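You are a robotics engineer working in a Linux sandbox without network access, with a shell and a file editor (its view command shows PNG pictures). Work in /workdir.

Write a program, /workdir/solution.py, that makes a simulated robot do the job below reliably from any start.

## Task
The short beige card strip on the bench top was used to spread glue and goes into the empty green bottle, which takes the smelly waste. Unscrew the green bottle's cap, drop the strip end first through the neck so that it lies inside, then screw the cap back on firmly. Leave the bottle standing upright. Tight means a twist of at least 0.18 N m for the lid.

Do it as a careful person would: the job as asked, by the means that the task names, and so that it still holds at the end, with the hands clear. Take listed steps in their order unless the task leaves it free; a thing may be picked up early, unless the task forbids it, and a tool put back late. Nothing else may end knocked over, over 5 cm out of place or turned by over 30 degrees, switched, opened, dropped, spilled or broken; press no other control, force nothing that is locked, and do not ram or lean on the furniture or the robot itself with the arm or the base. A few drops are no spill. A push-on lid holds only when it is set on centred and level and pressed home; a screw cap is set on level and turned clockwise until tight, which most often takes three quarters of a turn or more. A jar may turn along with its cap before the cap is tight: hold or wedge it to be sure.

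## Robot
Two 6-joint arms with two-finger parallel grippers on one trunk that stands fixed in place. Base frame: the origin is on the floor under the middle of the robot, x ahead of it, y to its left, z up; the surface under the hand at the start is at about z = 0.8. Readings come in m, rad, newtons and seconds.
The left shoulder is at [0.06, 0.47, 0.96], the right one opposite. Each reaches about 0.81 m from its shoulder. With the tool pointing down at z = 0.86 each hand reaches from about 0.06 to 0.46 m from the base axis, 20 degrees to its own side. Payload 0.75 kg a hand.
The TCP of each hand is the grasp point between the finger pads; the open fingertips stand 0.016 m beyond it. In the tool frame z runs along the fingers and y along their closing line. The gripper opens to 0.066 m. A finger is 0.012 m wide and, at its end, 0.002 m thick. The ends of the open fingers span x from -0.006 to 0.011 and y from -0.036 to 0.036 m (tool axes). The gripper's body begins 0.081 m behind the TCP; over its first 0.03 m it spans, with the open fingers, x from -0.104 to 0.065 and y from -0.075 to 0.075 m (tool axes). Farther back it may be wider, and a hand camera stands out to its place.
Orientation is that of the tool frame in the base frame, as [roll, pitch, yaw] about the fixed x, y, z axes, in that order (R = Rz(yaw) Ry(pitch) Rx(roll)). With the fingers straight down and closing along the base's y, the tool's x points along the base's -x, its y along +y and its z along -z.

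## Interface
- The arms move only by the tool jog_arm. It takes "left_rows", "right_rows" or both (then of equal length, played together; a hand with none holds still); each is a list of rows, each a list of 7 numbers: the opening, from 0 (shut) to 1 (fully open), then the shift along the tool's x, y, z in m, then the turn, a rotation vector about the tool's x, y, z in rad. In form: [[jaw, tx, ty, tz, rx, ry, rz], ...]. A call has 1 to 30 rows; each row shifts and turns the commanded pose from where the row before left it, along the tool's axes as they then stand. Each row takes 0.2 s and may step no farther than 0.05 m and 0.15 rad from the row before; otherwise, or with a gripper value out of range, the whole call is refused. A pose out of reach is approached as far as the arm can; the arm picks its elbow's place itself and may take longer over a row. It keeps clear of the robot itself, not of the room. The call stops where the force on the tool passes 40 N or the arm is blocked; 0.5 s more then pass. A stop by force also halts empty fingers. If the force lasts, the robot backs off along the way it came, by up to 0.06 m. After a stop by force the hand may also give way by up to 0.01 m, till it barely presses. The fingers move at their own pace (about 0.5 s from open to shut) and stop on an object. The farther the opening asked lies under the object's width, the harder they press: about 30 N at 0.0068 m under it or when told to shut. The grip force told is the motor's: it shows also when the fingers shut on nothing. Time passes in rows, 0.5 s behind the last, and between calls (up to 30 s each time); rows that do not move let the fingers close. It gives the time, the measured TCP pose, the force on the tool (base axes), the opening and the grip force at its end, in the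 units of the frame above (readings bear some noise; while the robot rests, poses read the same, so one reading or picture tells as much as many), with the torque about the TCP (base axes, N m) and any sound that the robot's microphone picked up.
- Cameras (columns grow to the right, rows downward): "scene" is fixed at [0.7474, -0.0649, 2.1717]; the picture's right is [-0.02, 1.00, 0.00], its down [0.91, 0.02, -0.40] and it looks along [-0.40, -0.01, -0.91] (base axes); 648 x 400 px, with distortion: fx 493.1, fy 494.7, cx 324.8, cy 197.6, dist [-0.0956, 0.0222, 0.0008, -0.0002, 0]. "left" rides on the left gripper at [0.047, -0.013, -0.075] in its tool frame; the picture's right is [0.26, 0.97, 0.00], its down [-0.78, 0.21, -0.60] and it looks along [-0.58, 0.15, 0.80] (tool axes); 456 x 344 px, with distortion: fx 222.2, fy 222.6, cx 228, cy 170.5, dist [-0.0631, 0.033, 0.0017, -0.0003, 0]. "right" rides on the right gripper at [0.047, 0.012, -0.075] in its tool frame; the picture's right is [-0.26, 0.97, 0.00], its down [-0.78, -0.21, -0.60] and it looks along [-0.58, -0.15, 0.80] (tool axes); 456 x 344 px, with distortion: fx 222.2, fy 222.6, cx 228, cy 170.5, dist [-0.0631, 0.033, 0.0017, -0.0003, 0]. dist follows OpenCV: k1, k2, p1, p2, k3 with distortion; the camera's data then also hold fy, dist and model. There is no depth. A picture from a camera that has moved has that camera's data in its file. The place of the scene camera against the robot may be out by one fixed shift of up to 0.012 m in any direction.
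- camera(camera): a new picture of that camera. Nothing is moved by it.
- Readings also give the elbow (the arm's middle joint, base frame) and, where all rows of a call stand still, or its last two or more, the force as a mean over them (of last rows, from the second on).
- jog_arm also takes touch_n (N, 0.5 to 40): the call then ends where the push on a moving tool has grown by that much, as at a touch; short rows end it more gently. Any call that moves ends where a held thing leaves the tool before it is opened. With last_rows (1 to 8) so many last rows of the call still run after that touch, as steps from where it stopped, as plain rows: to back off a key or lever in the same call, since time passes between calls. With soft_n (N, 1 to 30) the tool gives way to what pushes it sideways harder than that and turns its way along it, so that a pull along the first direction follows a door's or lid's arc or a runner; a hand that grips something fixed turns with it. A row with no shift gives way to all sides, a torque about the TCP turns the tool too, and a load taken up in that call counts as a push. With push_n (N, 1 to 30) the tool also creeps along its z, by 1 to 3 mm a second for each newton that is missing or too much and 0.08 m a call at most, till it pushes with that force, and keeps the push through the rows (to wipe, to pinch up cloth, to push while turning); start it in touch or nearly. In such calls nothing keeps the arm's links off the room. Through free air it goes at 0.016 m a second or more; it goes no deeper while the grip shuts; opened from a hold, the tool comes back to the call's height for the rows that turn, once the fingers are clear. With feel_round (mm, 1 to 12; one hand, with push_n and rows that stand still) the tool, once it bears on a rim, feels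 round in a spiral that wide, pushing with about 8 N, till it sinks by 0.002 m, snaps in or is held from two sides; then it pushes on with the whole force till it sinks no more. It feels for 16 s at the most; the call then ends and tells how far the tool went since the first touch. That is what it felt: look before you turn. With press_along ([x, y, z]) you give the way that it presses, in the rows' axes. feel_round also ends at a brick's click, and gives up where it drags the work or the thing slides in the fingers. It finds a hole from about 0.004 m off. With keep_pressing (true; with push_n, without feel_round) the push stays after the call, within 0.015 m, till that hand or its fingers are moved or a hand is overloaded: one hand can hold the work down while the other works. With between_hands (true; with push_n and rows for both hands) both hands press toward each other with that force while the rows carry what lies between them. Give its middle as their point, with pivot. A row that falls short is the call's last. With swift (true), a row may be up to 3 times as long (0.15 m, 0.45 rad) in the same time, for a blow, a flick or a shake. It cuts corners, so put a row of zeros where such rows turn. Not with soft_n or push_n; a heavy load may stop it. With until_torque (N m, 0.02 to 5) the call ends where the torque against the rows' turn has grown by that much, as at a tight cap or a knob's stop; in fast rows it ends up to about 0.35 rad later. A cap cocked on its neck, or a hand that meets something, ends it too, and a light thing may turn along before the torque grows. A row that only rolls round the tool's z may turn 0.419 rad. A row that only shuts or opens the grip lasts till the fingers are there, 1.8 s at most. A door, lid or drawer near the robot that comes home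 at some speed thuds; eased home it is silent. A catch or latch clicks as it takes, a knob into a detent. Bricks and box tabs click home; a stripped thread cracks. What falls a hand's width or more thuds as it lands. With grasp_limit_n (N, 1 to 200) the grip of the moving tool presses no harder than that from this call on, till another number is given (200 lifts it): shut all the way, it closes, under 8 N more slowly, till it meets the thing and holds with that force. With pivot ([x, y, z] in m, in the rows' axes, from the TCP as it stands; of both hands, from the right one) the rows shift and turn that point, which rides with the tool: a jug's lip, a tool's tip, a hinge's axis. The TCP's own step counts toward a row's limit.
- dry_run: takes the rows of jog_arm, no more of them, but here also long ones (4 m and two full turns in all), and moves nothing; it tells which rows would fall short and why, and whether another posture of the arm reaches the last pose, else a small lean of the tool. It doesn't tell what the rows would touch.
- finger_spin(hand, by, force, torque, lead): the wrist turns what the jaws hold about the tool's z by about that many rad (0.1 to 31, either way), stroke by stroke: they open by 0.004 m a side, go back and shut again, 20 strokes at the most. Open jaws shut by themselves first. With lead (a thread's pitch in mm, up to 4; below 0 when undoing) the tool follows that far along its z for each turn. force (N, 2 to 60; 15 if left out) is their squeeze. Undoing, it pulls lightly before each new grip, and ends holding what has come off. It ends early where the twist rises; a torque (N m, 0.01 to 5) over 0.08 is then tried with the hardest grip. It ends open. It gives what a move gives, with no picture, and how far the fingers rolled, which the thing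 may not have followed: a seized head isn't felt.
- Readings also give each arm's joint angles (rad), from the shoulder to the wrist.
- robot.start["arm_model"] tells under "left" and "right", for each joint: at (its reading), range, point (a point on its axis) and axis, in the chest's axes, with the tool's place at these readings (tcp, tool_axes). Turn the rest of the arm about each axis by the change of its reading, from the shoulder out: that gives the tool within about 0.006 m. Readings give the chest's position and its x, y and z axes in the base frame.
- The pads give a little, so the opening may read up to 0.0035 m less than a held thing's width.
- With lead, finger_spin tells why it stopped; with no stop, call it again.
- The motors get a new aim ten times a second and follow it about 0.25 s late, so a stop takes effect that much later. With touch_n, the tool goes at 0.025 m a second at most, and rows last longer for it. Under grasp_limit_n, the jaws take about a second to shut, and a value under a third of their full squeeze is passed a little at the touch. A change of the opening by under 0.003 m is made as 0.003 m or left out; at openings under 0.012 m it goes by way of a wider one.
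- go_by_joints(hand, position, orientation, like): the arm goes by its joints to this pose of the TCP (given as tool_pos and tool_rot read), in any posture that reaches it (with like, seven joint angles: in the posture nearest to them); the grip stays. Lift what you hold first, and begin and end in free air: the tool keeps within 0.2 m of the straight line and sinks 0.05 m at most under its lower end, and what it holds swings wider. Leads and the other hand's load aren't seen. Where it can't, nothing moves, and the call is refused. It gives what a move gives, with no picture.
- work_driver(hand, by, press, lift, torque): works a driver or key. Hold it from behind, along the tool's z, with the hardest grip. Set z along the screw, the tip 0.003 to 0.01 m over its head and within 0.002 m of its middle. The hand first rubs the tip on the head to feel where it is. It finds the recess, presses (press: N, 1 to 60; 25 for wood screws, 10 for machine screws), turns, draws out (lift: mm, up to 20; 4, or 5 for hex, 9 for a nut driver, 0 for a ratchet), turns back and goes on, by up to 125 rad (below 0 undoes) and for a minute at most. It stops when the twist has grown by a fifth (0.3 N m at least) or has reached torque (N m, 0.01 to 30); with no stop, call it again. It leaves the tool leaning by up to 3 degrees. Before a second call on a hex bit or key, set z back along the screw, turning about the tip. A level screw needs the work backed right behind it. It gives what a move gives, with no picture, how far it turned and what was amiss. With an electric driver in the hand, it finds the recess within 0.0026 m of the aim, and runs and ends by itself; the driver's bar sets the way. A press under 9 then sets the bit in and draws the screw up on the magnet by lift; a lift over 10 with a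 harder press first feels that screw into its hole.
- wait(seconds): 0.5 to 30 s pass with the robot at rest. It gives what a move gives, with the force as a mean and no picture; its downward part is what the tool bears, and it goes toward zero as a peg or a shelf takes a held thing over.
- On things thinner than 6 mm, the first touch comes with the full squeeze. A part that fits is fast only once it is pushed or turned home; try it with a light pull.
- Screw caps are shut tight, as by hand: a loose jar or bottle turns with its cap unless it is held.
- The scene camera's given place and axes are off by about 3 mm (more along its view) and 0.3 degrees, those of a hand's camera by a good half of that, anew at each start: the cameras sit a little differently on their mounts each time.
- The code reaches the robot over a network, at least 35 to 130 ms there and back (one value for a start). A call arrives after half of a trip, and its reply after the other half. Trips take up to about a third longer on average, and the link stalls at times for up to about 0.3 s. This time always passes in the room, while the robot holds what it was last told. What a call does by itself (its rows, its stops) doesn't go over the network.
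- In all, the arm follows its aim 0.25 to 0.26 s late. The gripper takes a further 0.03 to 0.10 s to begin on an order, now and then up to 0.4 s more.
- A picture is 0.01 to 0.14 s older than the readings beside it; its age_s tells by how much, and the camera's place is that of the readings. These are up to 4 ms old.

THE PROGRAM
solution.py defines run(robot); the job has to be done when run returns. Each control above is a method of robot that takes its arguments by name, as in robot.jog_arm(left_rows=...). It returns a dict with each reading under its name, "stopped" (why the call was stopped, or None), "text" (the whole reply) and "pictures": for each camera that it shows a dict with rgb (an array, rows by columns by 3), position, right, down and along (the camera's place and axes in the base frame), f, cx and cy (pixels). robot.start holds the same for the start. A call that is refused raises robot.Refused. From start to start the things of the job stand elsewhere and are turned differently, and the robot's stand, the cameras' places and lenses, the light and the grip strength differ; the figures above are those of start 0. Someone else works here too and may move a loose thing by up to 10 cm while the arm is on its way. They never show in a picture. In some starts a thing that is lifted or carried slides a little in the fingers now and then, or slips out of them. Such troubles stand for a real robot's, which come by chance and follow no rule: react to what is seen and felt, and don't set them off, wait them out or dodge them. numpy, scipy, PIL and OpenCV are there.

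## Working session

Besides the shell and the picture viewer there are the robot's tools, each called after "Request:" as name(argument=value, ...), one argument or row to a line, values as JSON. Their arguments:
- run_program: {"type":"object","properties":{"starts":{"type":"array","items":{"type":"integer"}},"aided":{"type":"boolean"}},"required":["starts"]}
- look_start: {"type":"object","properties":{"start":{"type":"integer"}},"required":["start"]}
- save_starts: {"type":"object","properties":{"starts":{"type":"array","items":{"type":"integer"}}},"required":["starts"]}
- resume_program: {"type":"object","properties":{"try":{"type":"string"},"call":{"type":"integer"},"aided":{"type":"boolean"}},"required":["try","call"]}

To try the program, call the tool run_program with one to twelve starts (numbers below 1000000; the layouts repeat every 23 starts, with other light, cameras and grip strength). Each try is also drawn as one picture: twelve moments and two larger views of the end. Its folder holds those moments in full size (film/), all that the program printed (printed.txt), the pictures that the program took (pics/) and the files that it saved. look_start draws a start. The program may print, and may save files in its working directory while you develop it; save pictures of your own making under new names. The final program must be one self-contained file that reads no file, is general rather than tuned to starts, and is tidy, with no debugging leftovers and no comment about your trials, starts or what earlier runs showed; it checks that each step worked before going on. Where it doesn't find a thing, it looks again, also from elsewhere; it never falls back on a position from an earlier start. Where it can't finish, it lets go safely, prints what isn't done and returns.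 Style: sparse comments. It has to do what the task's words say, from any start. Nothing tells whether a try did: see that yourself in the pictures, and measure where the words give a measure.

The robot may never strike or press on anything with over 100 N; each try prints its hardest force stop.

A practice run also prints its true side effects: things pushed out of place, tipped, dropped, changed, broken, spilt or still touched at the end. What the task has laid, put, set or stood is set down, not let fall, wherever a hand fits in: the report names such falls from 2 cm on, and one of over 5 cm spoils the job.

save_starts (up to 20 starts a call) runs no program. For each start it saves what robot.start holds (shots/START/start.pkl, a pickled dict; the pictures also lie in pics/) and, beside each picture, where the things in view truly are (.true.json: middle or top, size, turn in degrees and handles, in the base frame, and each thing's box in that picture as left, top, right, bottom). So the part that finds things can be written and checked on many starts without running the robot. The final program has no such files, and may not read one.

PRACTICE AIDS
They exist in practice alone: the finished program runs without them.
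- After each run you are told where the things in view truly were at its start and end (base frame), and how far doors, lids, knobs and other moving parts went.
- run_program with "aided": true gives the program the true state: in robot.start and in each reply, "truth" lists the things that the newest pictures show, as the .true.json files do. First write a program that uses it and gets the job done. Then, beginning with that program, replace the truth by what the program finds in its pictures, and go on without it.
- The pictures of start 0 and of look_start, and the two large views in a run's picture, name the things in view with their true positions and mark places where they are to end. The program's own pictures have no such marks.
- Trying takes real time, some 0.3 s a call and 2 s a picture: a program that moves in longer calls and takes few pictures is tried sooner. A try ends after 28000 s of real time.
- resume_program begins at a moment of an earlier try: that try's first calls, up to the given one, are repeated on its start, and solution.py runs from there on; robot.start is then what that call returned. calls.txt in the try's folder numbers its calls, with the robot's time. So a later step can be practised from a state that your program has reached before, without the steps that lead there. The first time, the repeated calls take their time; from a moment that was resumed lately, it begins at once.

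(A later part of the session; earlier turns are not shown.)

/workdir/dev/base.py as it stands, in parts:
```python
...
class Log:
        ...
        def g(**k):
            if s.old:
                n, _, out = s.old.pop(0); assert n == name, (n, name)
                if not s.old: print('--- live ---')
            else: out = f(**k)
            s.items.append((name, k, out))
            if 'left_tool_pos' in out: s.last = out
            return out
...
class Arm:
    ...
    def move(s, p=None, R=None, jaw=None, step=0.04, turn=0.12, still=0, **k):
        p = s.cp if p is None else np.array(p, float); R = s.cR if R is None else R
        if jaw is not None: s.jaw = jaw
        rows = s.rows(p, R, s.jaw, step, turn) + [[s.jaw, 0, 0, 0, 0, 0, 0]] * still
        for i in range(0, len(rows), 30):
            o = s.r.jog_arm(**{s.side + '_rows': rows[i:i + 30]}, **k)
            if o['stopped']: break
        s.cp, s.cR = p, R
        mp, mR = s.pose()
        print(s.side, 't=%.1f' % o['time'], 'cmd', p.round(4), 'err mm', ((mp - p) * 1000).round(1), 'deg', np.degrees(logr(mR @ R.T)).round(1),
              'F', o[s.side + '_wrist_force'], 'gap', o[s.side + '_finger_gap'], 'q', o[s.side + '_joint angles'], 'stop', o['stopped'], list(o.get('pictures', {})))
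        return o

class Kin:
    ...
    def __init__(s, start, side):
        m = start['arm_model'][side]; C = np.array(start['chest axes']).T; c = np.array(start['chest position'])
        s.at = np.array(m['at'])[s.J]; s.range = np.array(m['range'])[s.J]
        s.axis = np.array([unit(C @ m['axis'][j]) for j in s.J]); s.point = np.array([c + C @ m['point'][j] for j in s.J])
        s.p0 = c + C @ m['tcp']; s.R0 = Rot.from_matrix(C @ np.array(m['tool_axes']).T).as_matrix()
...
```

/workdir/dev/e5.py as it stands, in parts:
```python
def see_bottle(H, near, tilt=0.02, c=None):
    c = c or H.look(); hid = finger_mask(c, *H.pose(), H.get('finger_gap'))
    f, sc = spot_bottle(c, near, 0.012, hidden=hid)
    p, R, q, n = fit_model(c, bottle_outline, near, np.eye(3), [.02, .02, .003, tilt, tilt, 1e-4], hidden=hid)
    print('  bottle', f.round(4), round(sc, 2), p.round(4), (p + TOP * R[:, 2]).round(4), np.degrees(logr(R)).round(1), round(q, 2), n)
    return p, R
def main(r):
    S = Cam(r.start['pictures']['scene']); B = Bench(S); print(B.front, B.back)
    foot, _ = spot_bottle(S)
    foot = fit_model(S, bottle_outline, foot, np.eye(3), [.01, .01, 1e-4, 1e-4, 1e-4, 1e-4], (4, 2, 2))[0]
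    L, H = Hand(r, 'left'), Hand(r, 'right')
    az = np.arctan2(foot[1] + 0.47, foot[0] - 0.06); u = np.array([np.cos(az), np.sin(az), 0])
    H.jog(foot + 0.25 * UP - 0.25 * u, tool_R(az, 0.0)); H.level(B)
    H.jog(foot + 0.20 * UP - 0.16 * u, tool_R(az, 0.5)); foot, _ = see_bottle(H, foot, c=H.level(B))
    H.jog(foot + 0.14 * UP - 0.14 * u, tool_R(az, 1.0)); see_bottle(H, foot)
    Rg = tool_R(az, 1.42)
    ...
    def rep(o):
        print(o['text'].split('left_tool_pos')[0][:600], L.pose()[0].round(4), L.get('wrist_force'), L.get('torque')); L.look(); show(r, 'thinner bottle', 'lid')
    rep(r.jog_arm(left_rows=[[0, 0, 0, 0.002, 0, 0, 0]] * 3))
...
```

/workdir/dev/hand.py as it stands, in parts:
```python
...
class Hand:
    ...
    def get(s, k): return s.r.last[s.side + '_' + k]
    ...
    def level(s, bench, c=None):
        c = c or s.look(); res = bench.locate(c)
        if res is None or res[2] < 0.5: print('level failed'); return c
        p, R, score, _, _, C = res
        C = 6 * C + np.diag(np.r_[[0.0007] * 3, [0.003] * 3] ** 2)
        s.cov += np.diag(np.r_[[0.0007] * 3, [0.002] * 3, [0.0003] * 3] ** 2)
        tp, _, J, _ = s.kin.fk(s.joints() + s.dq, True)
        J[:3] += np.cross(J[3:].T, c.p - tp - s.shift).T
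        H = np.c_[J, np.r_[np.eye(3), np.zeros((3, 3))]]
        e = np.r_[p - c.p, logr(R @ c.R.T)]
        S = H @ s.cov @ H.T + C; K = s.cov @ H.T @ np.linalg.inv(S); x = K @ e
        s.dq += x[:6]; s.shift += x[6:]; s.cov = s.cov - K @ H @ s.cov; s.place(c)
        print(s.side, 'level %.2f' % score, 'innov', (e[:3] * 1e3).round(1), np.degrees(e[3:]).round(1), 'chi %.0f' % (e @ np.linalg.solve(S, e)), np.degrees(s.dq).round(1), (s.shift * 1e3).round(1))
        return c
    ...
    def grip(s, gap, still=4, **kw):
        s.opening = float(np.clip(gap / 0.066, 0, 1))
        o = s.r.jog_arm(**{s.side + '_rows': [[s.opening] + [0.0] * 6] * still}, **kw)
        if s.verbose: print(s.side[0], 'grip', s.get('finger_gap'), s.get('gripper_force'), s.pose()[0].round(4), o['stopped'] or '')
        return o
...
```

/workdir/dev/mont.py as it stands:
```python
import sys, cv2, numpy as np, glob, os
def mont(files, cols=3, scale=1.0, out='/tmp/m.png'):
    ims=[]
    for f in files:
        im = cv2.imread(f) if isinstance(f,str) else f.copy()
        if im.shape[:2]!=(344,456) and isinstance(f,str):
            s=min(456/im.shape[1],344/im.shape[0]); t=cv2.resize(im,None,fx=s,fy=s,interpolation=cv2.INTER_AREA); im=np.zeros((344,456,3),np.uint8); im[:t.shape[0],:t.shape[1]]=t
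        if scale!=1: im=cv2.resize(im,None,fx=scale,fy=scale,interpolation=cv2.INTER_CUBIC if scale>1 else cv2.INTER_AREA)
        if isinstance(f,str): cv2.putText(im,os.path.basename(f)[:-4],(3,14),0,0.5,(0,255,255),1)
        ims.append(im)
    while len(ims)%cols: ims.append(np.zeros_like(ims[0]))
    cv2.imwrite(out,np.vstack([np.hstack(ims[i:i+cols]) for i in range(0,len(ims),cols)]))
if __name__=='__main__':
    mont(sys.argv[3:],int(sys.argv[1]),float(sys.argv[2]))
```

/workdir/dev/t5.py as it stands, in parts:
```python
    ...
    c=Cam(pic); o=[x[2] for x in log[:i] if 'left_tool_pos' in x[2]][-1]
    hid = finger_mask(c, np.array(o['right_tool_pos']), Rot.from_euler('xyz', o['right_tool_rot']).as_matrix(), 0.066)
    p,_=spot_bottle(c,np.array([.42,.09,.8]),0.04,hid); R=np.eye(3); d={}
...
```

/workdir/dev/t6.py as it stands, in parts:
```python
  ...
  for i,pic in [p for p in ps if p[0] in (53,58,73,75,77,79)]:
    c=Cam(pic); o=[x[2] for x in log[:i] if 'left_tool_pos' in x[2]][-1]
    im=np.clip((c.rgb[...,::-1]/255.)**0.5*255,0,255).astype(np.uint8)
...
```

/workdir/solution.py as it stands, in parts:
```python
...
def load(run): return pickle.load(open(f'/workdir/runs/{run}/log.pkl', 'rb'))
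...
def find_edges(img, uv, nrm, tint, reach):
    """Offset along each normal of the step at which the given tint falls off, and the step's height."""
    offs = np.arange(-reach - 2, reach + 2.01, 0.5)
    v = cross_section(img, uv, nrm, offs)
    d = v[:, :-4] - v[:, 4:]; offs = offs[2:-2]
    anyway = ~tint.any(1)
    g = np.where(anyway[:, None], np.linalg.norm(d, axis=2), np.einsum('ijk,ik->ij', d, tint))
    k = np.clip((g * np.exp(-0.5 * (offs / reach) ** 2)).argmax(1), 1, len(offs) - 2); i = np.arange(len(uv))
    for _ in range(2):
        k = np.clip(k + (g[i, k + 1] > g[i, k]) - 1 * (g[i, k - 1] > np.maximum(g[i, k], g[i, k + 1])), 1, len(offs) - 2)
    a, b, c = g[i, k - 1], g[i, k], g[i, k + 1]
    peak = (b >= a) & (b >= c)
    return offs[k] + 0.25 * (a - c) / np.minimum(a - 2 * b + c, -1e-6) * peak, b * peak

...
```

```bash
mkdir -p /workdir/src && cd /workdir/src && cat > a_geo.py <<'E'
"""Puts the card strip into the green bottle and screws the cap back on."""
import cv2
import numpy as np
from scipy.spatial.transform import Rotation

BENCH = 0.8
UP = np.array([0.0, 0.0, 1.0])
LEVEL = np.array([1.0, 1.0, 0.0])
norm = np.linalg.norm


class Setback(Exception):
    """A step did not work and may be tried again."""


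def turn(vector):
    return cv2.Rodrigues(np.asarray(vector, float))[0]


def rotvec(R):
    return Rotation.from_matrix(R).as_rotvec()


def unit(v):
    return v / (norm(v, axis=-1, keepdims=True) + 1e-12)


def wrap(angle):
    return (angle + np.pi) % (2 * np.pi) - np.pi


def toward(heading):
    return np.array([np.cos(heading), np.sin(heading), 0.0])


def bearing(v):
    return np.arctan2(v[1], v[0])


def apart(a, b):
    return norm((a - b)[..., :2], axis=-1)


def on_bench(p):
    return p * LEVEL + BENCH * UP


def tool_axes(heading, tilt=0.0, roll=0.0):
    """The tool leaning from straight down toward a heading, and rolled about its fingers."""
    return turn([0, 0, heading]) @ turn([0, np.pi - tilt, 0]) @ turn([0, 0, roll])


def grid(xs, ys, z=BENCH):
    return np.stack(np.meshgrid(xs, ys, [z], indexing='ij'), -1)[:, :, 0]


def blur(image, sigma):
    return cv2.GaussianBlur(image, (0, 0), sigma)


def disc(radius):
    return cv2.getStructuringElement(cv2.MORPH_ELLIPSE, (2 * radius + 1, 2 * radius + 1))


def morph(mask, operation, radius):
    return cv2.morphologyEx(mask.astype(np.uint8), operation, disc(radius)) > 0


def sample(image, uv, how=cv2.INTER_LINEAR):
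    uv = uv.astype(np.float32)
    return cv2.remap(image, uv[..., 0], uv[..., 1], how)


class View:
    """A picture with the place of its camera."""

    def __init__(self, picture):
        self.rgb = np.asarray(picture['rgb'], np.float32)
        self.p = np.array(picture['position'], float)
        axes = np.array([picture['right'], picture['down'], picture['along']], float).T
        self.R = Rotation.from_matrix(axes).as_matrix()
        self.focal = np.array([picture['f'], picture.get('fy', picture['f'])])
        self.centre = np.array([picture['cx'], picture['cy']])
        self.dist = picture.get('dist', np.zeros(5))
        self.hidden = np.zeros(self.rgb.shape[:2], bool)

    def project(self, points, p=None, R=None):
        q = (points - (self.p if p is None else p)) @ (self.R if R is None else R)
        depth = np.maximum(q[..., 2], 1e-4)
        x, y = np.clip(q[..., 0] / depth, -2, 2), np.clip(q[..., 1] / depth, -2, 2)
        k1, k2, p1, p2, k3 = self.dist
        r2 = x * x + y * y
        gain = 1 + r2 * (k1 + r2 * (k2 + r2 * k3))
        u = x * gain + 2 * p1 * x * y + p2 * (r2 + 2 * x * x)
        v = y * gain + 2 * p2 * x * y + p1 * (r2 + 2 * y * y)
        return np.stack([u, v], -1) * self.focal + self.centre

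    def shows(self, uv):
        seen = (uv > 3).all(-1) & (uv < np.array(self.hidden.shape[::-1]) - 4).all(-1)
        seen[seen] = ~self.hidden[uv[seen][:, 1].astype(int), uv[seen][:, 0].astype(int)]
        return seen

    def hide_fingers(self, p, R, gap):
        mask = np.zeros(self.hidden.shape, np.uint8)
        sections = ((0.016, -0.003, 0.008, 0.003), (-0.02, -0.009, 0.02, 0.014),
                    (-0.045, -0.014, 0.028, 0.022), (-0.06, -0.02, 0.03, 0.03))
        for side in (-1, 1):
            corners = [[x, side * (gap / 2 + t), z] for z, x0, x1, thick in sections
                       for x in (x0, x1) for t in (0, thick)]
            uv = self.project(p + np.array(corners) @ R.T)
            cv2.fillConvexPoly(mask, cv2.convexHull(uv.astype(np.int32)), 1)
        self.hidden = morph(mask, cv2.MORPH_DILATE, 4)
E
cat > b_bench.py <<'E'
from a_geo import *


def wood_mask(rgb):
    f = np.log(blur(rgb, 1.2) + 2)
    red, yellow, light = f[..., 0] - f[..., 1], f[..., 1] - f[..., 2], f[..., 1]
    brown = (red > 0.06) & (red < 0.55) & (yellow > 0.05) & (yellow < 0.55) & (red + yellow > 0.2) & (light > 3.8)
    if brown.sum() < 500:
        return np.zeros(red.shape, bool)
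    red, yellow, light = (v - np.median(v[brown]) for v in (red, yellow, light))
    return (np.abs(red) < 0.09) & (np.abs(yellow) < 0.13) & (light > -0.55) & (light < 0.4)


def patched(mask, radius):
    return morph(cv2.medianBlur(mask.astype(np.uint8), 3), cv2.MORPH_CLOSE, radius)


def grain(image, mask, sigma):
    weight = mask.astype(np.float32)
    fine, coarse = (blur(image * weight, s) / (blur(weight, s) + 1e-4) for s in (sigma, 4 * sigma))
    return (fine - coarse) * weight


class Bench:
    """The free band of the bench top as the fixed camera shows it. Its grain places the hand cameras."""
    CELL = 0.002

    def __init__(self, view):
        self.points = grid(np.arange(0.16, 0.8, self.CELL), np.arange(-0.6, 0.56, self.CELL))
        x, y = self.points[..., 0], self.points[..., 1]
        self.image, wood = self.flatten(view, self.layers(view), wood_mask(view.rgb), view.p, view.R, self.points)
        wood = patched(wood, 1)
        _, label, stats, _ = cv2.connectedComponentsWithStats((~wood).astype(np.uint8))
        wood |= (stats[:, 4] * self.CELL ** 2 < 0.002)[label]
        clear = cv2.morphologyEx(wood.astype(np.uint8), cv2.MORPH_OPEN, disc(20), borderValue=0) > 0
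        spans = []
        for column in clear[:, np.abs(y[0] + 0.05) < 0.3].T:
            first = column.argmax()
            length = np.argmin(np.r_[column[first:], False])
            if length * self.CELL > 0.15:
                spans.append(x[[first, first + length - 1], 0])
        if not spans:
            raise Setback('the bench top is not in sight')
        self.front, self.back = np.percentile(spans, 30, axis=0)
        self.mask = morph(clear, cv2.MORPH_ERODE, 3) & (x > self.front + 0.008) & (x < self.back - 0.004)

    @staticmethod
    def layers(view):
        grey = np.log(view.rgb.mean(2) + 5)
        return grey, blur(grey, 1.2), blur(grey, 2.4)

    def flatten(self, view, layers, wood, p, R, points):
        uv = view.project(points, p, R)
        depth, distance = (points - p) @ R[:, 2], norm(points - p, axis=-1)
        pixels = view.focal[0] * self.CELL / np.maximum(depth, 1e-3)
        sharp, soft, softer = (sample(layer, uv) for layer in layers)
        a, b = np.clip(pixels / 1.5 - 1, 0, 1), np.clip(pixels / 3 - 1, 0, 1)
        image = (sharp * (1 - a) + soft * a) * (1 - b) + softer * b
        mask = sample(wood.astype(np.uint8), uv, cv2.INTER_NEAREST) > 0
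        return image.astype(np.float32), mask & (depth > 0.3 * distance) & (p[2] - BENCH > 0.5 * distance)

    def locate(self, view):
        """The camera's true place and axes with their covariance, or None."""
        layers, wood = self.layers(view), morph(patched(wood_mask(view.rgb), 3), cv2.MORPH_ERODE, 2)
        p, R = view.p, view.R
        rows, columns = np.nonzero(self.flatten(view, layers, wood, p, R, self.points)[1])
        if len(rows) < 1500:
            return None
        box = tuple(slice(max(v.min() - 30, 0), v.max() + 30) for v in (rows, columns))
        points, known, known_mask = self.points[box], self.image[box], self.mask[box]

        pad = int((0.02 + 0.2 * (p[2] - BENCH)) / self.CELL)
        padded = np.pad(np.clip(grain(known, known_mask, 1.5), -0.08, 0.08), pad)
        for angles in (np.arange(-12, 13, 2), np.arange(-2, 3)):
            matches = []
            for angle in np.radians(angles):
                turned = turn(angle * UP) @ R
                image, mask = self.flatten(view, layers, wood, p, turned, points)
                if mask.sum() < 1000:
                    return None
                seen = np.clip(grain(image, mask, 1.5), -0.08, 0.08)
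                energy = cv2.matchTemplate(padded ** 2, mask.astype(np.float32), cv2.TM_CCORR).clip(1e-3)
                match = cv2.matchTemplate(padded, seen, cv2.TM_CCORR) / np.sqrt(energy * (seen ** 2).sum())
                shift = np.r_[np.unravel_index(match.argmax(), match.shape), pad] - pad
                matches.append((match.max(), turned, shift * self.CELL, points[mask].mean(0)))
            _, R, shift, middle = max(matches, key=lambda m: m[0])
            R = turn(np.cross(unit(middle - p), unit(middle + shift - p))) @ R

        prior = np.repeat([0.015, 0.08], 3) ** -2
        for sigma in (3, 1.6, 0.9):
            for _ in range(8):
                image, mask = self.flatten(view, layers, wood, p, R, points)
                mask &= known_mask
                core = morph(mask, cv2.MORPH_ERODE, 2)
                if core.sum() < 600:
                    return None
                a, b = (grain(v, mask, sigma) for v in (known, image))
                a, b = (np.tanh(v / (4 * np.median(np.abs(v[core])) + 1e-6)) for v in (a, b))
                gx, gy = (g[core] for g in np.gradient((a + b) / 2, self.CELL))
                ray = points[core] - p
                slope = np.c_[gx, gy, -(gx * ray[:, 0] + gy * ray[:, 1]) / ray[:, 2]]
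                J, residual = np.c_[slope, np.cross(ray, slope)], (b - a)[core]
                spread = 1.48 * np.median(np.abs(residual))
                weight = 1 / (spread ** 2 + residual ** 2 / 4) / (12 * sigma ** 2)
                H = J.T @ (J * weight[:, None]) + np.diag(prior)
                moved = np.r_[p - view.p, rotvec(R @ view.R.T)]
                step = 1.3 * np.linalg.solve(H, J.T @ (weight * residual) - prior * moved)
                p, R = p + step[:3], turn(step[3:]) @ R
                if np.abs(step).max() < 1e-4:
                    break
        self.score = np.corrcoef(a[core], b[core])[0, 1]  #D
        if np.corrcoef(a[core], b[core])[0, 1] < 0.55:
            return None
        return p, R, np.linalg.inv(H)
E
cat > d_hand.py <<'E'
from c_see import *


class Robot:
    """The robot's calls, with the newest readings kept."""

    def __init__(self, robot):
        self.robot, self.readings = robot, robot.start

    def call(self, name, **arguments):
        try:
            reply = getattr(self.robot, name)(**arguments)
        except self.robot.Refused as refusal:
            raise Setback(f'{name} was refused: {refusal}')
        if 'left_tool_pos' in reply:
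            self.readings = reply
        return reply

    def view(self, camera):
        return View(self.call('camera', camera=camera)['pictures'][camera])


class Hand:
    """One arm. Its poses are the readings corrected by the joint offsets that its camera has shown."""
    UPPER, FORE, TOOL = np.array([0.0595, 0, 0.3]), 0.3, 0.1998
    LINKS = (0 * UP, UPPER, FORE * UP, 0 * UP, 0 * UP, TOOL * UP)
    PLAY = np.array([0.0025, 0.015, 0.006, 0.003, 0.003, 0.002])
    SAG = np.array([0, -0.015, 0, 0, 0, 0])
    WIDEST = 0.066

    def __init__(self, robot, side):
        self.robot, self.side = robot, side
        start, used = robot.robot.start, [0, 1, 3, 4, 5, 6]
        model = start['arm_model'][side]
        self.shoulder = np.add(start['chest position'], model['point'][1])
        self.limits = np.array(model['range'])[used].T
        self.signs = np.where((side == 'left') & np.array([1, 0, 0, 1, 0, 1], bool), -1, 1)
        self.offsets, self.shift = np.zeros(6), np.zeros(3)
        self.doubt = np.diag(np.array([0.02, 0.008, 0.008, 0.05, 0.035, 0.08, 0.008, 0.008, 0.005]) ** 2)
        self.slack, self.opening = np.zeros(6), 1.0

    def read(self, name):
        return np.array(self.robot.readings[f'{self.side}_{name}'])

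    def read_pose(self):
        return self.read('tool_pos'), Rotation.from_euler('xyz', self.read('tool_rot')).as_matrix()

    def chain(self, q):
        p, R, axes, pivots = self.shoulder, np.eye(3), [], []
        for angle, k, link in zip(q, (2, 1, 1, 2, 1, 2), self.LINKS):
            axes.append(R[:, k])
            pivots.append(p)
            R = R @ turn(np.eye(3)[k] * angle)
            p = p + R @ link
        return p, R, np.c_[np.cross(axes, p - pivots), axes].T

    def joints(self):
        q = np.delete(self.read('joint angles'), 2) * self.signs
        (p, R), (near, near_axes, J) = self.read_pose(), self.chain(q)
        weight = np.repeat([1, 0.3], 3)
        J, miss = J * weight[:, None], np.r_[p - near, rotvec(R @ near_axes.T)] * weight
        return q + np.linalg.solve(J.T @ J + 1e-3 * np.eye(6), J.T @ miss)

    def pose(self):
        p, R, _ = self.chain(self.joints() + self.offsets)
        return p + self.shift, R

    def solve(self, p, R, like, margin=0.03):
        """The joint readings for a pose, nearest to the given ones, or None if it is out of reach."""
        wrist = p - self.shift - self.shoulder - self.TOOL * R[:, 2]
        span, upper = norm(wrist), norm(self.UPPER)
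        if not 0.15 < span < upper + self.FORE - margin / 3:
            return None
        lean, base = np.arctan2(norm(wrist[:2]), wrist[2]), bearing(wrist)
        shoulder = lean - np.arccos((upper ** 2 + span ** 2 - self.FORE ** 2) / (2 * upper * span))
        shoulder -= np.arctan2(self.UPPER[0], self.UPPER[2])
        fore = lean + np.arccos((self.FORE ** 2 + span ** 2 - upper ** 2) / (2 * self.FORE * span))
        M = (turn([0, 0, base]) @ turn([0, fore, 0])).T @ R
        a, b, c = np.arctan2(M[1, 2], M[0, 2]), np.arccos(np.clip(M[2, 2], -1, 1)), np.arctan2(M[2, 1], -M[2, 0])
        options = [wrap(np.r_[base, shoulder, fore - shoulder, angles] - self.offsets)
                   for angles in ((a, b, c), (a + np.pi, -b, c + np.pi))]
        options = [q for q in options if (q > self.limits[0] + margin).all() and (q < self.limits[1] - margin).all()]
        return min(options, key=lambda q: norm(q[3:5] - like[3:5]), default=None)

    def heading(self, p):
        return bearing(p - self.shoulder)

    def look(self, bench=None):
        """A picture placed by the corrected pose. With the bench given, the correction is renewed from it."""
        view = self.robot.view(self.side)
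        p, R = self.read_pose()
        view.hide_fingers(p, R, self.read('finger_gap'))
        eye, eye_axes = R.T @ (view.p - p), R.T @ view.R
        p, R = self.pose()
        view.p, view.R = p + R @ eye, R @ eye_axes
        found = bench and bench.locate(view)
        if bench and not found: note('level failed', getattr(bench, 'score', 0))  #D
        if found:
            self.learn(view, *found)
            p, R = self.pose()
            view.p, view.R = p + R @ eye, R @ eye_axes
        return view

    def learn(self, view, p, R, covariance):
        self.doubt += np.diag(np.repeat([0.0007, 0.002, 0.0003], 3) ** 2)
        tip, _, J = self.chain(self.joints() + self.offsets)
        J[:3] += np.cross(J[3:].T, view.p - tip - self.shift).T
        H = np.c_[J, np.eye(6, 3)]
        miss = np.r_[p - view.p, rotvec(R @ view.R.T)]
        spread = H @ self.doubt @ H.T + 6 * covariance + np.diag(np.repeat([0.0007, 0.003], 3) ** 2)
        gain = self.doubt @ H.T @ np.linalg.inv(spread)
        step = gain @ miss
        self.offsets, self.shift = self.offsets + step[:6], self.shift + step[6:]
        self.doubt -= gain @ H @ self.doubt
        note(self.side, 'level innov', (miss[:3] * 1e3).round(1), np.degrees(miss[3:]).round(1), 'chi %.0f' % (miss @ np.linalg.solve(spread, miss)), np.degrees(self.offsets).round(1), (self.shift * 1e3).round(1))  #D

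    def play(self, steps, **options):
        rows = [[self.opening, *map(float, step)] for step in steps]
        for first in range(0, len(rows), 30):
            reply = self.robot.call('jog_arm', **{f'{self.side}_rows': rows[first:first + 30]}, **options)
            if reply['stopped']:
                self.slack = -self.SAG / self.PLAY
                note('STOP', reply['stopped'][:150])  #D
                return reply['stopped']
        return None

    def follow(self, path, **options):
        """Goes through joint readings, leading each joint by its play. Gives the reason of a stop."""
        begin = q = self.joints()
        slack, steps = self.slack.copy(), []
        p, R, _ = self.chain(q + self.SAG + self.PLAY * slack)
        for aim in path:
            moving = np.abs(aim - q) * len(path) > 0.0015
            slack[moving], q = np.sign(aim - q)[moving], aim
            next_p, next_R, _ = self.chain(q + self.SAG + self.PLAY * slack)
            shift, twist = R.T @ (next_p - p), rotvec(R.T @ next_R)
            n = int(max(norm(shift) / 0.049, norm(twist) / 0.148)) + 1
            steps += [np.r_[turn(twist * k / n).T @ shift, twist] / n for k in range(n)]
            p, R = next_p, next_R
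        stopped = self.play(steps + [np.zeros(6)] * 2, **options)
        if not stopped:
            end = self.joints()
            self.slack = np.where(np.abs(end - begin) > 0.003, slack, np.clip((q - end) / self.PLAY + slack, -1, 1))
        a, A, _ = self.chain(q + self.offsets); b, B = self.pose()  #D
        note(' ', self.side[0], 't%.0f' % self.robot.readings['time'], b.round(4), 'err', ((b - a - self.shift) * 1e3).round(1), np.degrees(rotvec(B @ A.T)).round(1), 'F', self.read('wrist_force'), 'gap', self.read('finger_gap'), 'q', self.joints().round(1))  #D
        return stopped

    def line(self, p, R=None, step=0.035, **options):
        start, start_axes = self.pose()
        twist = np.zeros(3) if R is None else rotvec(start_axes.T @ R)
        n = int(max(norm(p - start) / step, norm(twist) / 0.11)) + 1
        path = [self.joints()]
        for k in np.arange(1, n + 1) / n:
            q = self.solve(start + (p - start) * k, start_axes @ turn(twist * k), path[-1], margin=0)
            if q is None or np.abs(q - path[-1]).max() > 0.9:
                raise Setback(f'the {self.side} hand cannot go straight to {p.round(3)}')
            path.append(q)
        return self.follow(path[1:], **options)

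    def move(self, p, R=None, step=0.035):
        stopped = self.line(p, R, step)
        if stopped:
            raise Setback(stopped)

    def settle(self, p, R, within=0.001, tries=5):
        for _ in range(tries):
            self.move(p, R)
            now, axes = self.pose()
            if apart(now, p) < within and abs(now[2] - p[2]) < within + 0.002 and norm(rotvec(axes.T @ R)) < 0.02:
                break

    def swing(self, p, R, like=(0, 0, 0, 0, 1.5, 0)):
        """Goes to a pose by the joints; for free air."""
        start, goal = self.joints(), self.solve(p, R, np.array(like), margin=0.01)
        if goal is None:
            raise Setback(f'the {self.side} hand cannot reach {p.round(3)}')
        n = int(np.max(np.abs(goal - start) / [0.06, 0.06, 0.08, 0.12, 0.12, 0.14])) + 1
        stopped = self.follow(np.linspace(start, goal, n + 1)[1:])
        if stopped:
            raise Setback(stopped)

    def roll(self, angle, rise=0.0, pace=0.3, **options):
        n = int(abs(angle) / pace) + 1
        stopped = self.play([[0, 0, -rise / n, 0, 0, angle / n]] * n + [np.zeros(6)] * 2, **options)
        note(' ', self.side[0], 'roll t%.0f' % self.robot.readings['time'], self.pose()[0].round(4), self.joints()[5].round(2), 'F', self.read('wrist_force'), self.read('torque'), 'gap', self.read('finger_gap'))  #D
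        return stopped

    def grip(self, gap, force=200):
        self.opening = min(gap / self.WIDEST, 1.0)
        self.play([np.zeros(6)] * (4 if force > 30 else 10), grasp_limit_n=force)
        note(' ', self.side[0], 'grip', gap, self.read('finger_gap'), self.read('gripper_force'), self.pose()[0].round(4))  #D
        return float(self.read('finger_gap'))
E
```

```text
(no output)
```

```bash
cd /workdir/src && cat > c_see.py <<'E'
from b_bench import *

BODY = np.array([[0.0, 0.026], [0.006, 0.03], [0.116, 0.03], [0.128, 0.0288], [0.18, 0.0135], [0.19, 0.0135]])
LABEL = (0.033, 0.098)
RING_R, RING_Z = 0.017, 0.186
CAP_R, CAP_H, CAP_TOP, RIM = 0.0165, 0.016, 0.206, 0.203
STRIP_L, STRIP_W = 0.05, 0.018
CAP = np.array([[-CAP_H, CAP_R], [0.0, CAP_R]])
CAPPED = np.r_[BODY, CAP + [CAP_TOP + 1e-5, 0]]
GREEN, PALE, RED, ANY = np.array([[-0.5, 1, -0.5], [0.5, 0, 0.5], [1, -0.3, 0], [0, 0, 0]])


def greenness(view):
    f = blur(view.rgb, 0.8)
    return np.clip(f @ GREEN / (f.mean(2) + 15) / 0.12 - 1, 0, 1).astype(np.float32)


def spot(view, profile, near, span):
    """Where on the bench an upright solid of this profile best covers the picture's green, and how well."""
    seen = (~view.hidden).astype(np.float32)
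    green = greenness(view) * seen
    heights = np.linspace(*profile[[0, -1], 0], 16)[1:-1]
    widths = np.interp(heights, *profile.T)[:, None] * [-0.8, -0.4, 0, 0.4, 0.8, -1.4, 1.4]
    for pitch in (0.008, 0.002):
        steps = np.arange(-span, span + 1e-4, pitch)
        feet = grid(near[0] + steps, near[1] + steps).reshape(-1, 1, 1, 3)
        across = unit(np.cross(UP, feet - view.p))
        uv = view.project(feet + (heights - profile[0, 0])[:, None, None] * UP + widths[..., None] * across)
        hit, known = (sample(v, uv.reshape(len(feet), -1, 2)).reshape(uv.shape[:3]).mean(1) for v in (green, seen))
        cover = hit[:, :5].mean(1)
        score = cover + 0.4 * (1 - known[:, :5].mean(1)) - 0.5 * hit[:, 5:].mean(1)
        best, feet = score.argmax(), feet.reshape(-1, 3)
        near, span = feet[(score > score[best] - 0.02) & (apart(feet, feet[best]) < 0.02)].mean(0), 0.014
    return near, cover[best]


def find_edges(image, uv, normals, tints, reach):
    """Along each normal, the offset and height of the step at which the tint falls off."""
    offsets = np.arange(-reach - 2, reach + 2.01, 0.5)
    along = normals[:, ::-1] * [1, -1]
    lines = uv[:, None] + offsets[:, None] * normals[:, None]
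    colours = np.mean([sample(image, lines + k * along[:, None]) for k in (-1.5, 0, 1.5)], axis=0)
    drop, offsets = colours[:, :-4] - colours[:, 4:], offsets[2:-2]
    step = np.where(tints.any(1)[:, None], np.einsum('ijk,ik->ij', drop, tints), norm(drop, axis=2))
    a, b, c = step[:, :-2], step[:, 1:-1], step[:, 2:]
    height = b * ((b >= a) & (b >= c))
    pick = np.arange(len(uv)), (height * np.exp(-0.5 * (offsets[1:-1] / reach) ** 2)).argmax(1)
    fraction = (a - c)[pick] / np.minimum((a - 2 * b + c)[pick], -1e-6)
    return offsets[1:-1][pick[1]] + 0.25 * np.clip(fraction, -1, 1), height[pick]


def fit(view, outline, p, R, spread, reaches=(12, 8, 5, 3, 2, 2)):
    """Moves a frame till its outline lies on the picture's edges. Gives it with the share of edges met."""
    image, start, start_axes = blur(view.rgb, 0.7), p, R
    prior = np.r_[spread, 1e-4] ** -2.0
    for reach in reaches:
        points, normals, tints = outline(R.T @ (view.p - p))
        points, normals = p + points @ R.T, normals @ R.T
        uv = view.project(points)
        keep = view.shows(uv) & ((points - view.p) @ view.R[:, 2] > 0.01)
        if keep.sum() < 12:
            return start, start_axes, 0.0
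        points, normals, tints, uv = points[keep], normals[keep], tints[keep], uv[keep]
        flow = np.stack([view.project(points + 1e-4 * axis) - uv for axis in np.eye(3)], -1) / 1e-4
        along = np.einsum('ijk,ik->ij', flow, np.cross(normals, points - view.p))
        outward = unit(along[:, ::-1] * [1, -1])
        outward *= np.sign(np.einsum('ij,ijk,ik->i', outward, flow, normals))[:, None]
        offset, height = find_edges(image, uv, outward, tints, reach)
        slope = np.einsum('ij,ijk->ik', outward, flow)
        J = np.c_[slope @ R, np.cross(points - p, slope) @ R]
        moved, step = np.r_[R.T @ (p - start), rotvec(start_axes.T @ R)], np.zeros(6)
        for scale in reach / np.array([1, 2, 4, 4]):
            weight = np.clip(height / 15 - 0.2, 0, 1) / (1 + ((offset - J @ step) / max(scale, 0.6)) ** 2) ** 2
            weight /= max(scale, 1.0) ** 2
            step = np.linalg.solve(J.T @ (J * weight[:, None]) + np.diag(prior), J.T @ (weight * offset) - prior * moved)
        p, R = p + R @ step[:3], R @ turn(step[3:])
    view.dbg = dict(uv=uv, good=(np.abs(offset - J @ step) < 1.2) & (height > 6), res=offset - J @ step, X=(points - p) @ R, out=outward, height=height)  #D
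    return p, R, np.mean((np.abs(offset - J @ step) < 1.2) & (height > 6))


def pierced(points, eye, profile, begin, end):
    """Whether the lines of sight cut the solid between these distances beyond the points."""
    along = points[:, None] + np.arange(begin, end, 0.002)[:, None] * unit(points - eye)[:, None]
    return (norm(along[..., :2], axis=-1) < np.interp(along[..., 2], *profile.T, left=0, right=0) - 3e-4).any(1)


def flanks(eye, profile, heights):
    radius = np.interp(heights, *profile.T)
    slope = (np.interp(heights + 5e-4, *profile.T) - np.interp(heights - 5e-4, *profile.T)) / 1e-3
    cosine = (radius - slope * (heights - eye[2])) / norm(eye[:2])
    seen = np.abs(cosine) < 0.98
    angle = bearing(eye) + np.r_[np.arccos(cosine[seen]), -np.arccos(cosine[seen])]
    radius, slope, heights = (np.tile(v[seen], 2) for v in (radius, slope, heights))
    out = np.c_[np.cos(angle), np.sin(angle)]
    return np.c_[out * radius[:, None], heights], np.c_[out, -slope]


def circle(eye, radius, height):
    """Points of a level circle, their outward normals as seen, and how far each faces the eye."""
    angle = np.linspace(0, 2 * np.pi, 60, endpoint=False)
    out = np.c_[np.cos(angle), np.sin(angle), 0 * angle]
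    points = out * radius + height * UP
    normals = unit(np.cross(np.cross(UP, out), points - eye))
    return points, normals * np.sign((normals * out).sum(1))[:, None], (unit(eye - points) * out).sum(1)


def gather(parts):
    return [np.concatenate(v) for v in zip(*((p, n, np.broadcast_to(t, p.shape)) for p, n, t in parts))]


def body_outline(eye):
    parts = [(*flanks(eye, BODY, np.arange(0.008, 0.178, 0.003)), GREEN)]
    for height, sign in zip(LABEL, (-1, 1)):
        points, normals, facing = circle(eye, 0.03, height)
        near = facing > 0.15
        parts.append((points[near], normals[near] * sign * np.sign(normals[near, 2:]), RED))
    return parts


def bottle_outline(eye):
    side, side_normals = flanks(eye, CAPPED, np.arange(0.192, 0.205, 0.002))
    top, top_normals, facing = circle(eye, CAP_R, CAP_TOP)
    points, normals = np.r_[side, top], np.r_[side_normals, top_normals]
    tints = np.where(pierced(points, eye, BODY, 0.002, 0.22)[:, None], PALE, GREEN)
    tints[len(side):][(facing > 0) == (eye[2] > CAP_TOP)] = ANY
    points, normals, tints = gather(body_outline(eye) + [(points, normals, tints)])
    seen = ~pierced(points, eye, CAPPED, -0.22, -0.003)
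    return points[seen], normals[seen], tints[seen]


def open_bottle_outline(eye):
    points, normals, facing = circle(eye, RING_R, RING_Z)
    tints = np.where(pierced(points, eye, BODY, 0.004, 0.22)[:, None], PALE, GREEN)
    points, normals, tints = gather(body_outline(eye) + [(points, normals, tints)])
    seen = ~pierced(points, eye, BODY, -0.22, -0.003)
    return points[seen], normals[seen], tints[seen]


def cap_outline(eye):
    """In a frame at the middle of the cap's top."""
    top, top_normals, facing = circle(eye, CAP_R, 0.0)
    low, low_normals, low_facing = circle(eye, CAP_R, -CAP_H)
    return gather([(top, top_normals, np.where(facing[:, None] > 0, ANY, GREEN)),
                   (low[low_facing > 0], low_normals[low_facing > 0], GREEN),
                   (*flanks(eye, CAP, np.arange(-0.014, -0.001, 0.002)), GREEN)])


def find_strips(view, low, high):
    """Pale patches on the bench between two corners, as (misfit, middle, axis), the likeliest first."""
    cell = 0.001
    points = grid(np.arange(low[0], high[0], cell), np.arange(low[1], high[1], cell), BENCH + 0.002)
    uv = view.project(points)
    colour = blur(sample(view.rgb, uv) + 2, 0.7)
    wood = sample(patched(wood_mask(view.rgb), 2).astype(np.float32), uv, cv2.INTER_NEAREST)
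    wood *= (points - view.p) @ view.R[:, 2] > 0.02

    def widely(image):
        small = cv2.resize(image, None, fx=0.125, fy=0.125, interpolation=cv2.INTER_AREA)
        return cv2.resize(blur(small, 4), image.shape[1::-1])

    share = widely(wood) + 1e-5
    red, green, blue = np.log(colour / (widely(colour * wood[..., None]) / share[..., None] + 1e-3)).transpose(2, 0, 1)
    pale = morph((green > 0.25) & (blue > 0.15) & (green > red) & (red > 0.1) & (share > 0.05), cv2.MORPH_OPEN, 2)
    count, label, stats, _ = cv2.connectedComponentsWithStats(pale.astype(np.uint8))
    found = []
    for k in range(1, count):
        if not 400e-6 < stats[k, 4] * cell ** 2 < 2000e-6:
            continue
        near = morph(label == k, cv2.MORPH_DILATE, 3)
        around = morph(label == k, cv2.MORPH_DILATE, 8) & ~near
        halfway = (np.median(colour[label == k, 1]) + np.median(colour[around, 1])) / 2
        patch = points[morph(near & (colour[..., 1] > halfway), cv2.MORPH_OPEN, 1)]
        if len(patch) < 100:
            continue
        spread, axes = np.linalg.eigh(np.cov(patch[:, :2].T))
        width, length = np.sqrt(12 * spread)
        misfit = [(length - STRIP_L) / 0.005, (width - STRIP_W) / 0.003,
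                  (1 - len(patch) * cell ** 2 / (length * width)) / 0.06, (1 - wood[around].mean()) / 0.3]
        found.append((norm(misfit) ** 2, on_bench(patch.mean(0)), np.r_[axes[:, 1], 0]))
    return sorted(found, key=lambda f: f[0])
E
cat > z_dev.py <<'E'
import pickle, io, contextlib, traceback
REPLAY = None
LOG = None
def note(*a): print(*a)
class Log:
    def __init__(s, robot):
        s.r = robot; s.old = []; s.start = robot.start
        if REPLAY:
            s.old = pickle.load(open('/workdir/runs/%s/log.pkl' % REPLAY[0], 'rb'))[:REPLAY[1] + 1]; s.start = s.old.pop(0)[2]
        s.items = [('start', {}, s.start)]; s.Refused = robot.Refused
    def __getattr__(s, name):
        f = getattr(s.r, name)
        def g(**k):
            if s.old:
                n, _, out = s.old.pop(0); assert n == name, (n, name)
                if not s.old: print('--- live ---')
            else: out = f(**k)
            s.items.append((name, k, out))
            if name == 'camera': print('  #%d pic %s' % (len(s.items) - 1, k['camera']), show())
            for l in out['text'].split('\n'):
                if 'sound' in l or 'hear' in l or 'microphone' in l: print('SOUND', l)
            return out
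        return g
def truth(name):
    for it in LOG.items[::-1]:
        for t in it[2].get('truth', []):
            if t['name'] == name: return t
def show():
    ts = [t for t in LOG.items[-1][2].get('truth', []) if t['name'] in ('thinner bottle', 'lid', 'card strip')]
    return ' '.join('%s %s %d %d' % (t['name'][-3:], t['centre'], t['yaw'], t['tilt']) for t in ts)
def keep(tag, **k):
    KEPT.append((tag, len(LOG.items) - 1, k))
KEPT = []
_run = run
def run(robot):
    global LOG
    np.set_printoptions(suppress=True, linewidth=200)
    LOG = Log(robot)
    with open('out.txt', 'w') as f, contextlib.redirect_stdout(f):
        try: _run(LOG)
        except Exception: print(traceback.format_exc())
    pickle.dump(LOG.items, open('log.pkl', 'wb')); pickle.dump(KEPT, open('kept.pkl', 'wb'))
    print(*[l[:200] for l in open('out.txt') if l.startswith(('Not done', 'Done', 'Traceback', 'SETBACK', 'SOUND'))][:8])
E
cat > mk.sh <<'E'
#!/bin/bash
# mk.sh main [run call] : dev build;  mk.sh main final : clean build
cd /workdir/src
python3 - "$@" <<'PY'
import sys,re
a=sys.argv[1:]; final=a[-1]=='final'
out=''
for f in ['a_geo','b_bench','c_see','d_hand']+a[0].split(',')+([] if final else ['z_dev']):
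    out+=re.sub(r'^from \w+ import \*\n+','\n\n',open(f+'.py').read(),flags=re.M)
if final:
    out=re.sub(r'^.*#D\n','',out,flags=re.M)
    out=re.sub(r'\n{4,}','\n\n\n',out)
elif len(a)>2: out+='REPLAY = (%r, %s)\n'%(a[1],a[2])
open('/workdir/solution.py','w').write(out)
compile(out,'solution.py','exec')
PY
E
chmod +x mk.sh
cat > x1.py <<'E'
from d_hand import *
def see_bottle(H, foot, bench=None, tilt=0.02, span=0.03):
    v = H.look(bench)
    f, c = spot(v, CAPPED, foot, span) if span else (foot, 1)
    p, R, q = fit(v, bottle_outline, f, np.eye(3), [.02, .02, .003, tilt, tilt])
    note('bottle', f.round(4), round(c, 2), p.round(4), (p + CAP_TOP * R[:, 2]).round(4), np.degrees(rotvec(R)).round(1), round(q, 2))
    keep('bottle', p=v.p, R=v.R, foot=p, axes=R, hidden=v.hidden)
    return p
def see_strip(H, near, bench=None):
    v = H.look(bench); o = find_strips(v, near - 0.14, near + 0.14)
    note('strip', [(round(a, 1), b.round(4), round(np.degrees(bearing(c)))) for a, b, c in o[:2]])
    return o[0][1:]
def run(robot):
    r = Robot(robot); L, H = Hand(r, 'left'), Hand(r, 'right')
    L.swing(np.array([0.27, 0.45, 1.13]), tool_axes(0)); H.swing(np.array([0.27, -0.45, 1.13]), tool_axes(0))
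    S = r.view('scene'); B = Bench(S); note(B.front, B.back)
    foot, c = spot(S, CAPPED, np.array([0.4, 0.1, 0.8]), 0.4); note(foot, c)
    _, strip, axis = find_strips(S, (B.front, -0.4), (B.back + 0.05, 0.5))[0]
    h = 0.3; u = toward(h)
    H.swing(strip - 0.17 * u + 0.24 * UP, tool_axes(h, 0.1)); strip, axis = see_strip(H, strip, B)
    H.move(strip - 0.12 * u + 0.12 * UP, tool_axes(h, 0.3)); strip, axis = see_strip(H, strip, B)
    R = tool_axes(h, 0.8); H.grip(0.004)
    tip = lambda p: p - R @ [0.0075, 0, 0.016]
    H.move(tip(strip - 0.05 * u + 0.04 * UP), R); strip, axis = see_strip(H, strip)
    H.settle(tip(strip + 0.02 * UP), R); H.look()
    H.line(tip(strip - 0.012 * UP), R, step=0.003, touch_n=5); H.look()
    goal = np.array([0.36, -0.08, 0.8]); p = H.pose()[0]
    H.line(p + (goal - strip) * LEVEL, R, step=0.008, push_n=4, press_along=list(R.T @ -UP)); H.look()
    H.move(H.pose()[0] + 0.05 * UP); H.grip(0.066)
    h = H.heading(goal); u = toward(h)
    H.move(goal - 0.06 * u + 0.1 * UP, tool_axes(h, 0)); strip, axis = see_strip(H, goal, B)
    axis *= np.sign(axis @ u); R = tool_axes(bearing(axis))
    H.move(strip - 0.014 * axis + 0.07 * UP, R); strip, axis = see_strip(H, strip, B)
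    axis *= np.sign(axis @ u); R = tool_axes(bearing(axis)); H.grip(0.034)
    H.settle(strip - 0.014 * axis + 0.035 * UP, R); H.look()
    H.line(strip - 0.014 * axis + 0.004 * UP, R, step=0.003, touch_n=4); H.look()
    H.grip(0, 6); H.look()
    H.move(H.pose()[0] + 0.03 * UP, step=0.01); H.look()
    H.move(on_bench(H.pose()[0]) + 0.25 * UP); H.look()
    hb = H.heading(foot) - 0.35; u = toward(hb); R = tool_axes(hb, np.pi / 2 - 0.1, np.pi)
    H.swing(foot - 0.1 * u + 0.28 * UP, R); see_bottle(H, foot, B)
    H.move(foot - 0.05 * u + 0.26 * UP, R); see_bottle(H, foot, B)
    H.move(foot + 0.26 * UP, R); H.look()
    H.move(foot - 0.1 * u + 0.28 * UP, R); r.view('scene')
    H.swing(goal + 0.25 * UP, tool_axes(h)); H.move(goal + 0.03 * UP); H.grip(0.04); H.move(goal + 0.25 * UP); H.look()
E
./mk.sh x1
```

```text
(no output)
```

Request:
run_program(
  starts=[20],
  aided=true,
)

```text
start 20: the program ran to its end; ended at 35 s after 21 calls; force stops 0; side effects: none; picture: runs/011_start20/film.png
truly, at the start (base frame, m): thinner bottle middle [0.471, 0.146, 0.901], turned -148.0 degrees; card strip middle [0.502, -0.016, 0.801], turned -27.0 degrees; lid middle [0.471, 0.146, 0.998], turned -148.0 degrees; lasting margin middle [0.571, -0.348, 0.9], its own corners [[0.64, -0.32, 0.887], [0.522, -0.319, 0.914], [0.522, -0.372, 0.914], [0.64, -0.387, 0.887]], 44% lying open
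truly, at the end (base frame, m): thinner bottle middle [0.471, 0.146, 0.901], turned -148.0 degrees; card strip middle [0.5, -0.018, 0.801], turned -28.0 degrees; lasting margin middle [0.571, -0.202, 0.901], its own corners [[0.64, -0.163, 0.887], [0.522, -0.178, 0.915], [0.522, -0.231, 0.916], [0.64, -0.23, 0.887]], 49% lying open; lasting margin middle [0.571, -0.348, 0.9], its own corners [[0.64, -0.32, 0.887], [0.522, -0.319, 0.914], [0.522, -0.372, 0.914], [0.64, -0.387, 0.887]], 44% lying open; lid middle [0.471, 0.146, 0.998], turned -148.0 degrees; shoe on its last middle [0.64, -0.201, 0.853], turned -180.0 degrees; shoe on its last middle [0.64, -0.051, 0.853], turned -180.0 degrees; shoe on its last middle [0.64, -0.349, 0.853], turned 180.0 degrees; bench stove knob middle [0.55, 0.358, 0.858], turned to 0.0 degrees (shut 0.0, open 150.0); bound insole middle [0.65, 0.101, 0.807], turned 2.0 degrees; bound insole middle [0.65, 0.101, 0.802], turned 0.0 degrees
truly, parts that move: bench stove knob turns from 0 (shut) to 150 (open) degrees: 0 at the start, 0 to 0 on the way, 0 at the end
Traceback (most recent call last):
```

```bash
cd /workdir; cat runs/011_start20/out.txt
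```

```text
  l t4 [0.2688 0.4498 1.1298] err [-1.2 -0.2 -0.2] [ 0.  -0.4 -0. ] F [10.7 -1.9 10.6] gap 0.066 q [-0.1 -0.5  1.8  0.   1.8 -0.1]
  r t5 [ 0.2699 -0.4498  1.1302] err [-0.1  0.2  0.2] [-0.1  0.  -0.1] F [11.3 -1.3  8.7] gap 0.066 q [ 0.1 -0.5  1.8 -0.   1.8  0.1]
  #3 pic scene tle [0.471, 0.146, 0.901] -148 0 rip [0.502, -0.016, 0.801] -27 0 lid [0.471, 0.146, 0.998] -148 0
0.24200000000000008 0.5400000000000004
[0.48107692 0.158      0.8       ] 0.9994221
  r t10 [ 0.3428 -0.0635  1.0357] err [ 1.2 -0.4 -4.3] [-0.4  0.6 -0.1] F [-10.5 -18.3  -6.4] gap 0.066 q [ 1.   0.4  1.  -0.1  1.6  0.7]
  #5 pic right tle [0.471, 0.146, 0.901] -148 0 rip [0.502, -0.016, 0.801] -27 0 lid [0.471, 0.146, 0.998] -148 0
right level innov [3.2 0.5 0.5] [-0.4  1.8  0.2] chi 1 [-0.3  0.1  0.   1.3  1.1 -0.5] [4.2 2.6 0.4]
strip [(np.float64(0.1), array([ 0.5043, -0.0126,  0.8   ]), 153)]
  r t14 [ 0.3884 -0.0466  0.9204] err [-1.3  1.5  0.4] [-0.1 -0.1  0.3] F [1.8 2.5 5.7] gap 0.066 q [ 1.   0.5  1.4 -0.2  1.   0.8]
  #7 pic right tle [0.471, 0.146, 0.901] -148 0 rip [0.502, -0.016, 0.801] -27 0 lid [0.471, 0.146, 0.998] -148 0
right level innov [ 1.2 -1.2  0.1] [-0.   0.1 -0.2] chi 1 [-0.7  0.1  0.1  1.4  1.2 -0.7] [3.1 3.3 0.5]
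strip [(np.float64(0.0), array([ 0.5038, -0.0122,  0.8   ]), 153)]
  r grip 0.004 0.0045 0.1 [ 0.3898 -0.0482  0.9195]
  r t19 [ 0.4511 -0.0294  0.8574] err [ 1.1 -0.5  0.8] [ 0.5  0.2 -0.3] F [0.4 3.2 5.4] gap 0.0045 q [ 1.   0.6  1.6 -1.1  0.5  1.6]
  #10 pic right tle [0.471, 0.146, 0.901] -148 0 rip [0.502, -0.016, 0.801] -27 0 lid [0.471, 0.146, 0.998] -148 0
strip [(np.float64(0.0), array([ 0.5052, -0.0111,  0.8   ]), 153), (np.float64(49.5), array([0.5998, 0.1118, 0.8   ]), 177)]
  r t21 [ 0.4977 -0.0133  0.8352] err [-1.5 -0.3 -1.3] [-0.1 -0.1  0.1] F [-11.2 -15.    4.1] gap 0.0045 q [ 1.   0.8  1.3 -1.   0.5  1.4]
  r t22 [ 0.4998 -0.0128  0.8363] err [ 0.6  0.1 -0.2] [-0.  0.  0.] F [-10.8 -15.2   4.9] gap 0.0045 q [ 1.   0.8  1.3 -1.   0.5  1.4]
  #13 pic right tle [0.471, 0.146, 0.901] -148 0 rip [0.502, -0.016, 0.801] -27 0 lid [0.471, 0.146, 0.998] -148 0
STOP stopped in row 6 (right hand): the force on the tool changed by as much as was asked; the commanded pose now lies on the row's line, as far along as t
  r t24 [ 0.4982 -0.0158  0.82  ] err [-1.  -2.9 15.5] [-1.2  0.8 -0. ] F [-2.8 -4.9 -2.6] gap 0.0045 q [ 1.   0.8  1.3 -1.   0.5  1.4]
  #15 pic right tle [0.471, 0.146, 0.901] -148 0 rip [0.502, -0.016, 0.801] -27 0 lid [0.471, 0.146, 0.998] -148 0
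  r t29 [ 0.3764 -0.0769  0.8182] err [23.4  7.8 -1.8] [ 3.4 -3.9 -0.3] F [17.3 10.4  8.5] gap 0.0045 q [ 1.1  0.5  2.  -1.7  0.6  2.4]
  #17 pic right tle [0.471, 0.146, 0.901] -148 0 rip [0.5, -0.018, 0.801] -28 0 lid [0.471, 0.146, 0.998] -148 0
  r t30 [ 0.3603 -0.0812  0.8349] err [-16.1  -4.4 -33.3] [-2.8  3.1  0.3] F [ 3.   1.7 -9.2] gap 0.0045 q [ 1.1  0.5  2.  -1.5  0.6  2.1]
  r grip 0.066 0.066 0.2 [ 0.3601 -0.0798  0.8367]
  r t35 [ 0.3237 -0.1281  0.9015] err [ 0.3 -0.5  1.5] [-0.   0.3 -0. ] F [-7.5 -8.6 -1. ] gap 0.066 q [ 0.9  0.3  1.7 -0.   1.1  0. ]
  #21 pic right tle [0.471, 0.146, 0.901] -148 0 rip [0.5, -0.018, 0.801] -28 0 lid [0.471, 0.146, 0.998] -148 0
right level innov [ 0.9 -0.4  0.3] [-0.  -0.1 -0.1] chi 1 [-0.4  0.2  0.   1.3  1.1 -0.4] [4.8 2.  1. ]
strip []
Traceback (most recent call last):
  File "solution.py", line 682, in run
    try: _run(LOG)
         ~~~~^^^^^
  File "solution.py", line 628, in run
    H.move(goal - 0.06 * u + 0.1 * UP, tool_axes(h, 0)); strip, axis = see_strip(H, goal, B)
                                                                       ~~~~~~~~~^^^^^^^^^^^^
  File "solution.py", line 609, in see_strip
    return o[0][1:]
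           ~^^^
IndexError: list index out of range
```

```bash
cd /workdir; python3 dev/mont.py 3 1.3 $(ls runs/011_start20/pics/*right.png | tail -6); python3 - <<'E'
import pickle
l=pickle.load(open('/workdir/runs/011_start20/log.pkl','rb')); print(l[14][2]['stopped'])
E
```

```text
stopped in row 6 (right hand): the force on the tool changed by as much as was asked; the commanded pose now lies on the row's line, as far along as the tool got
```

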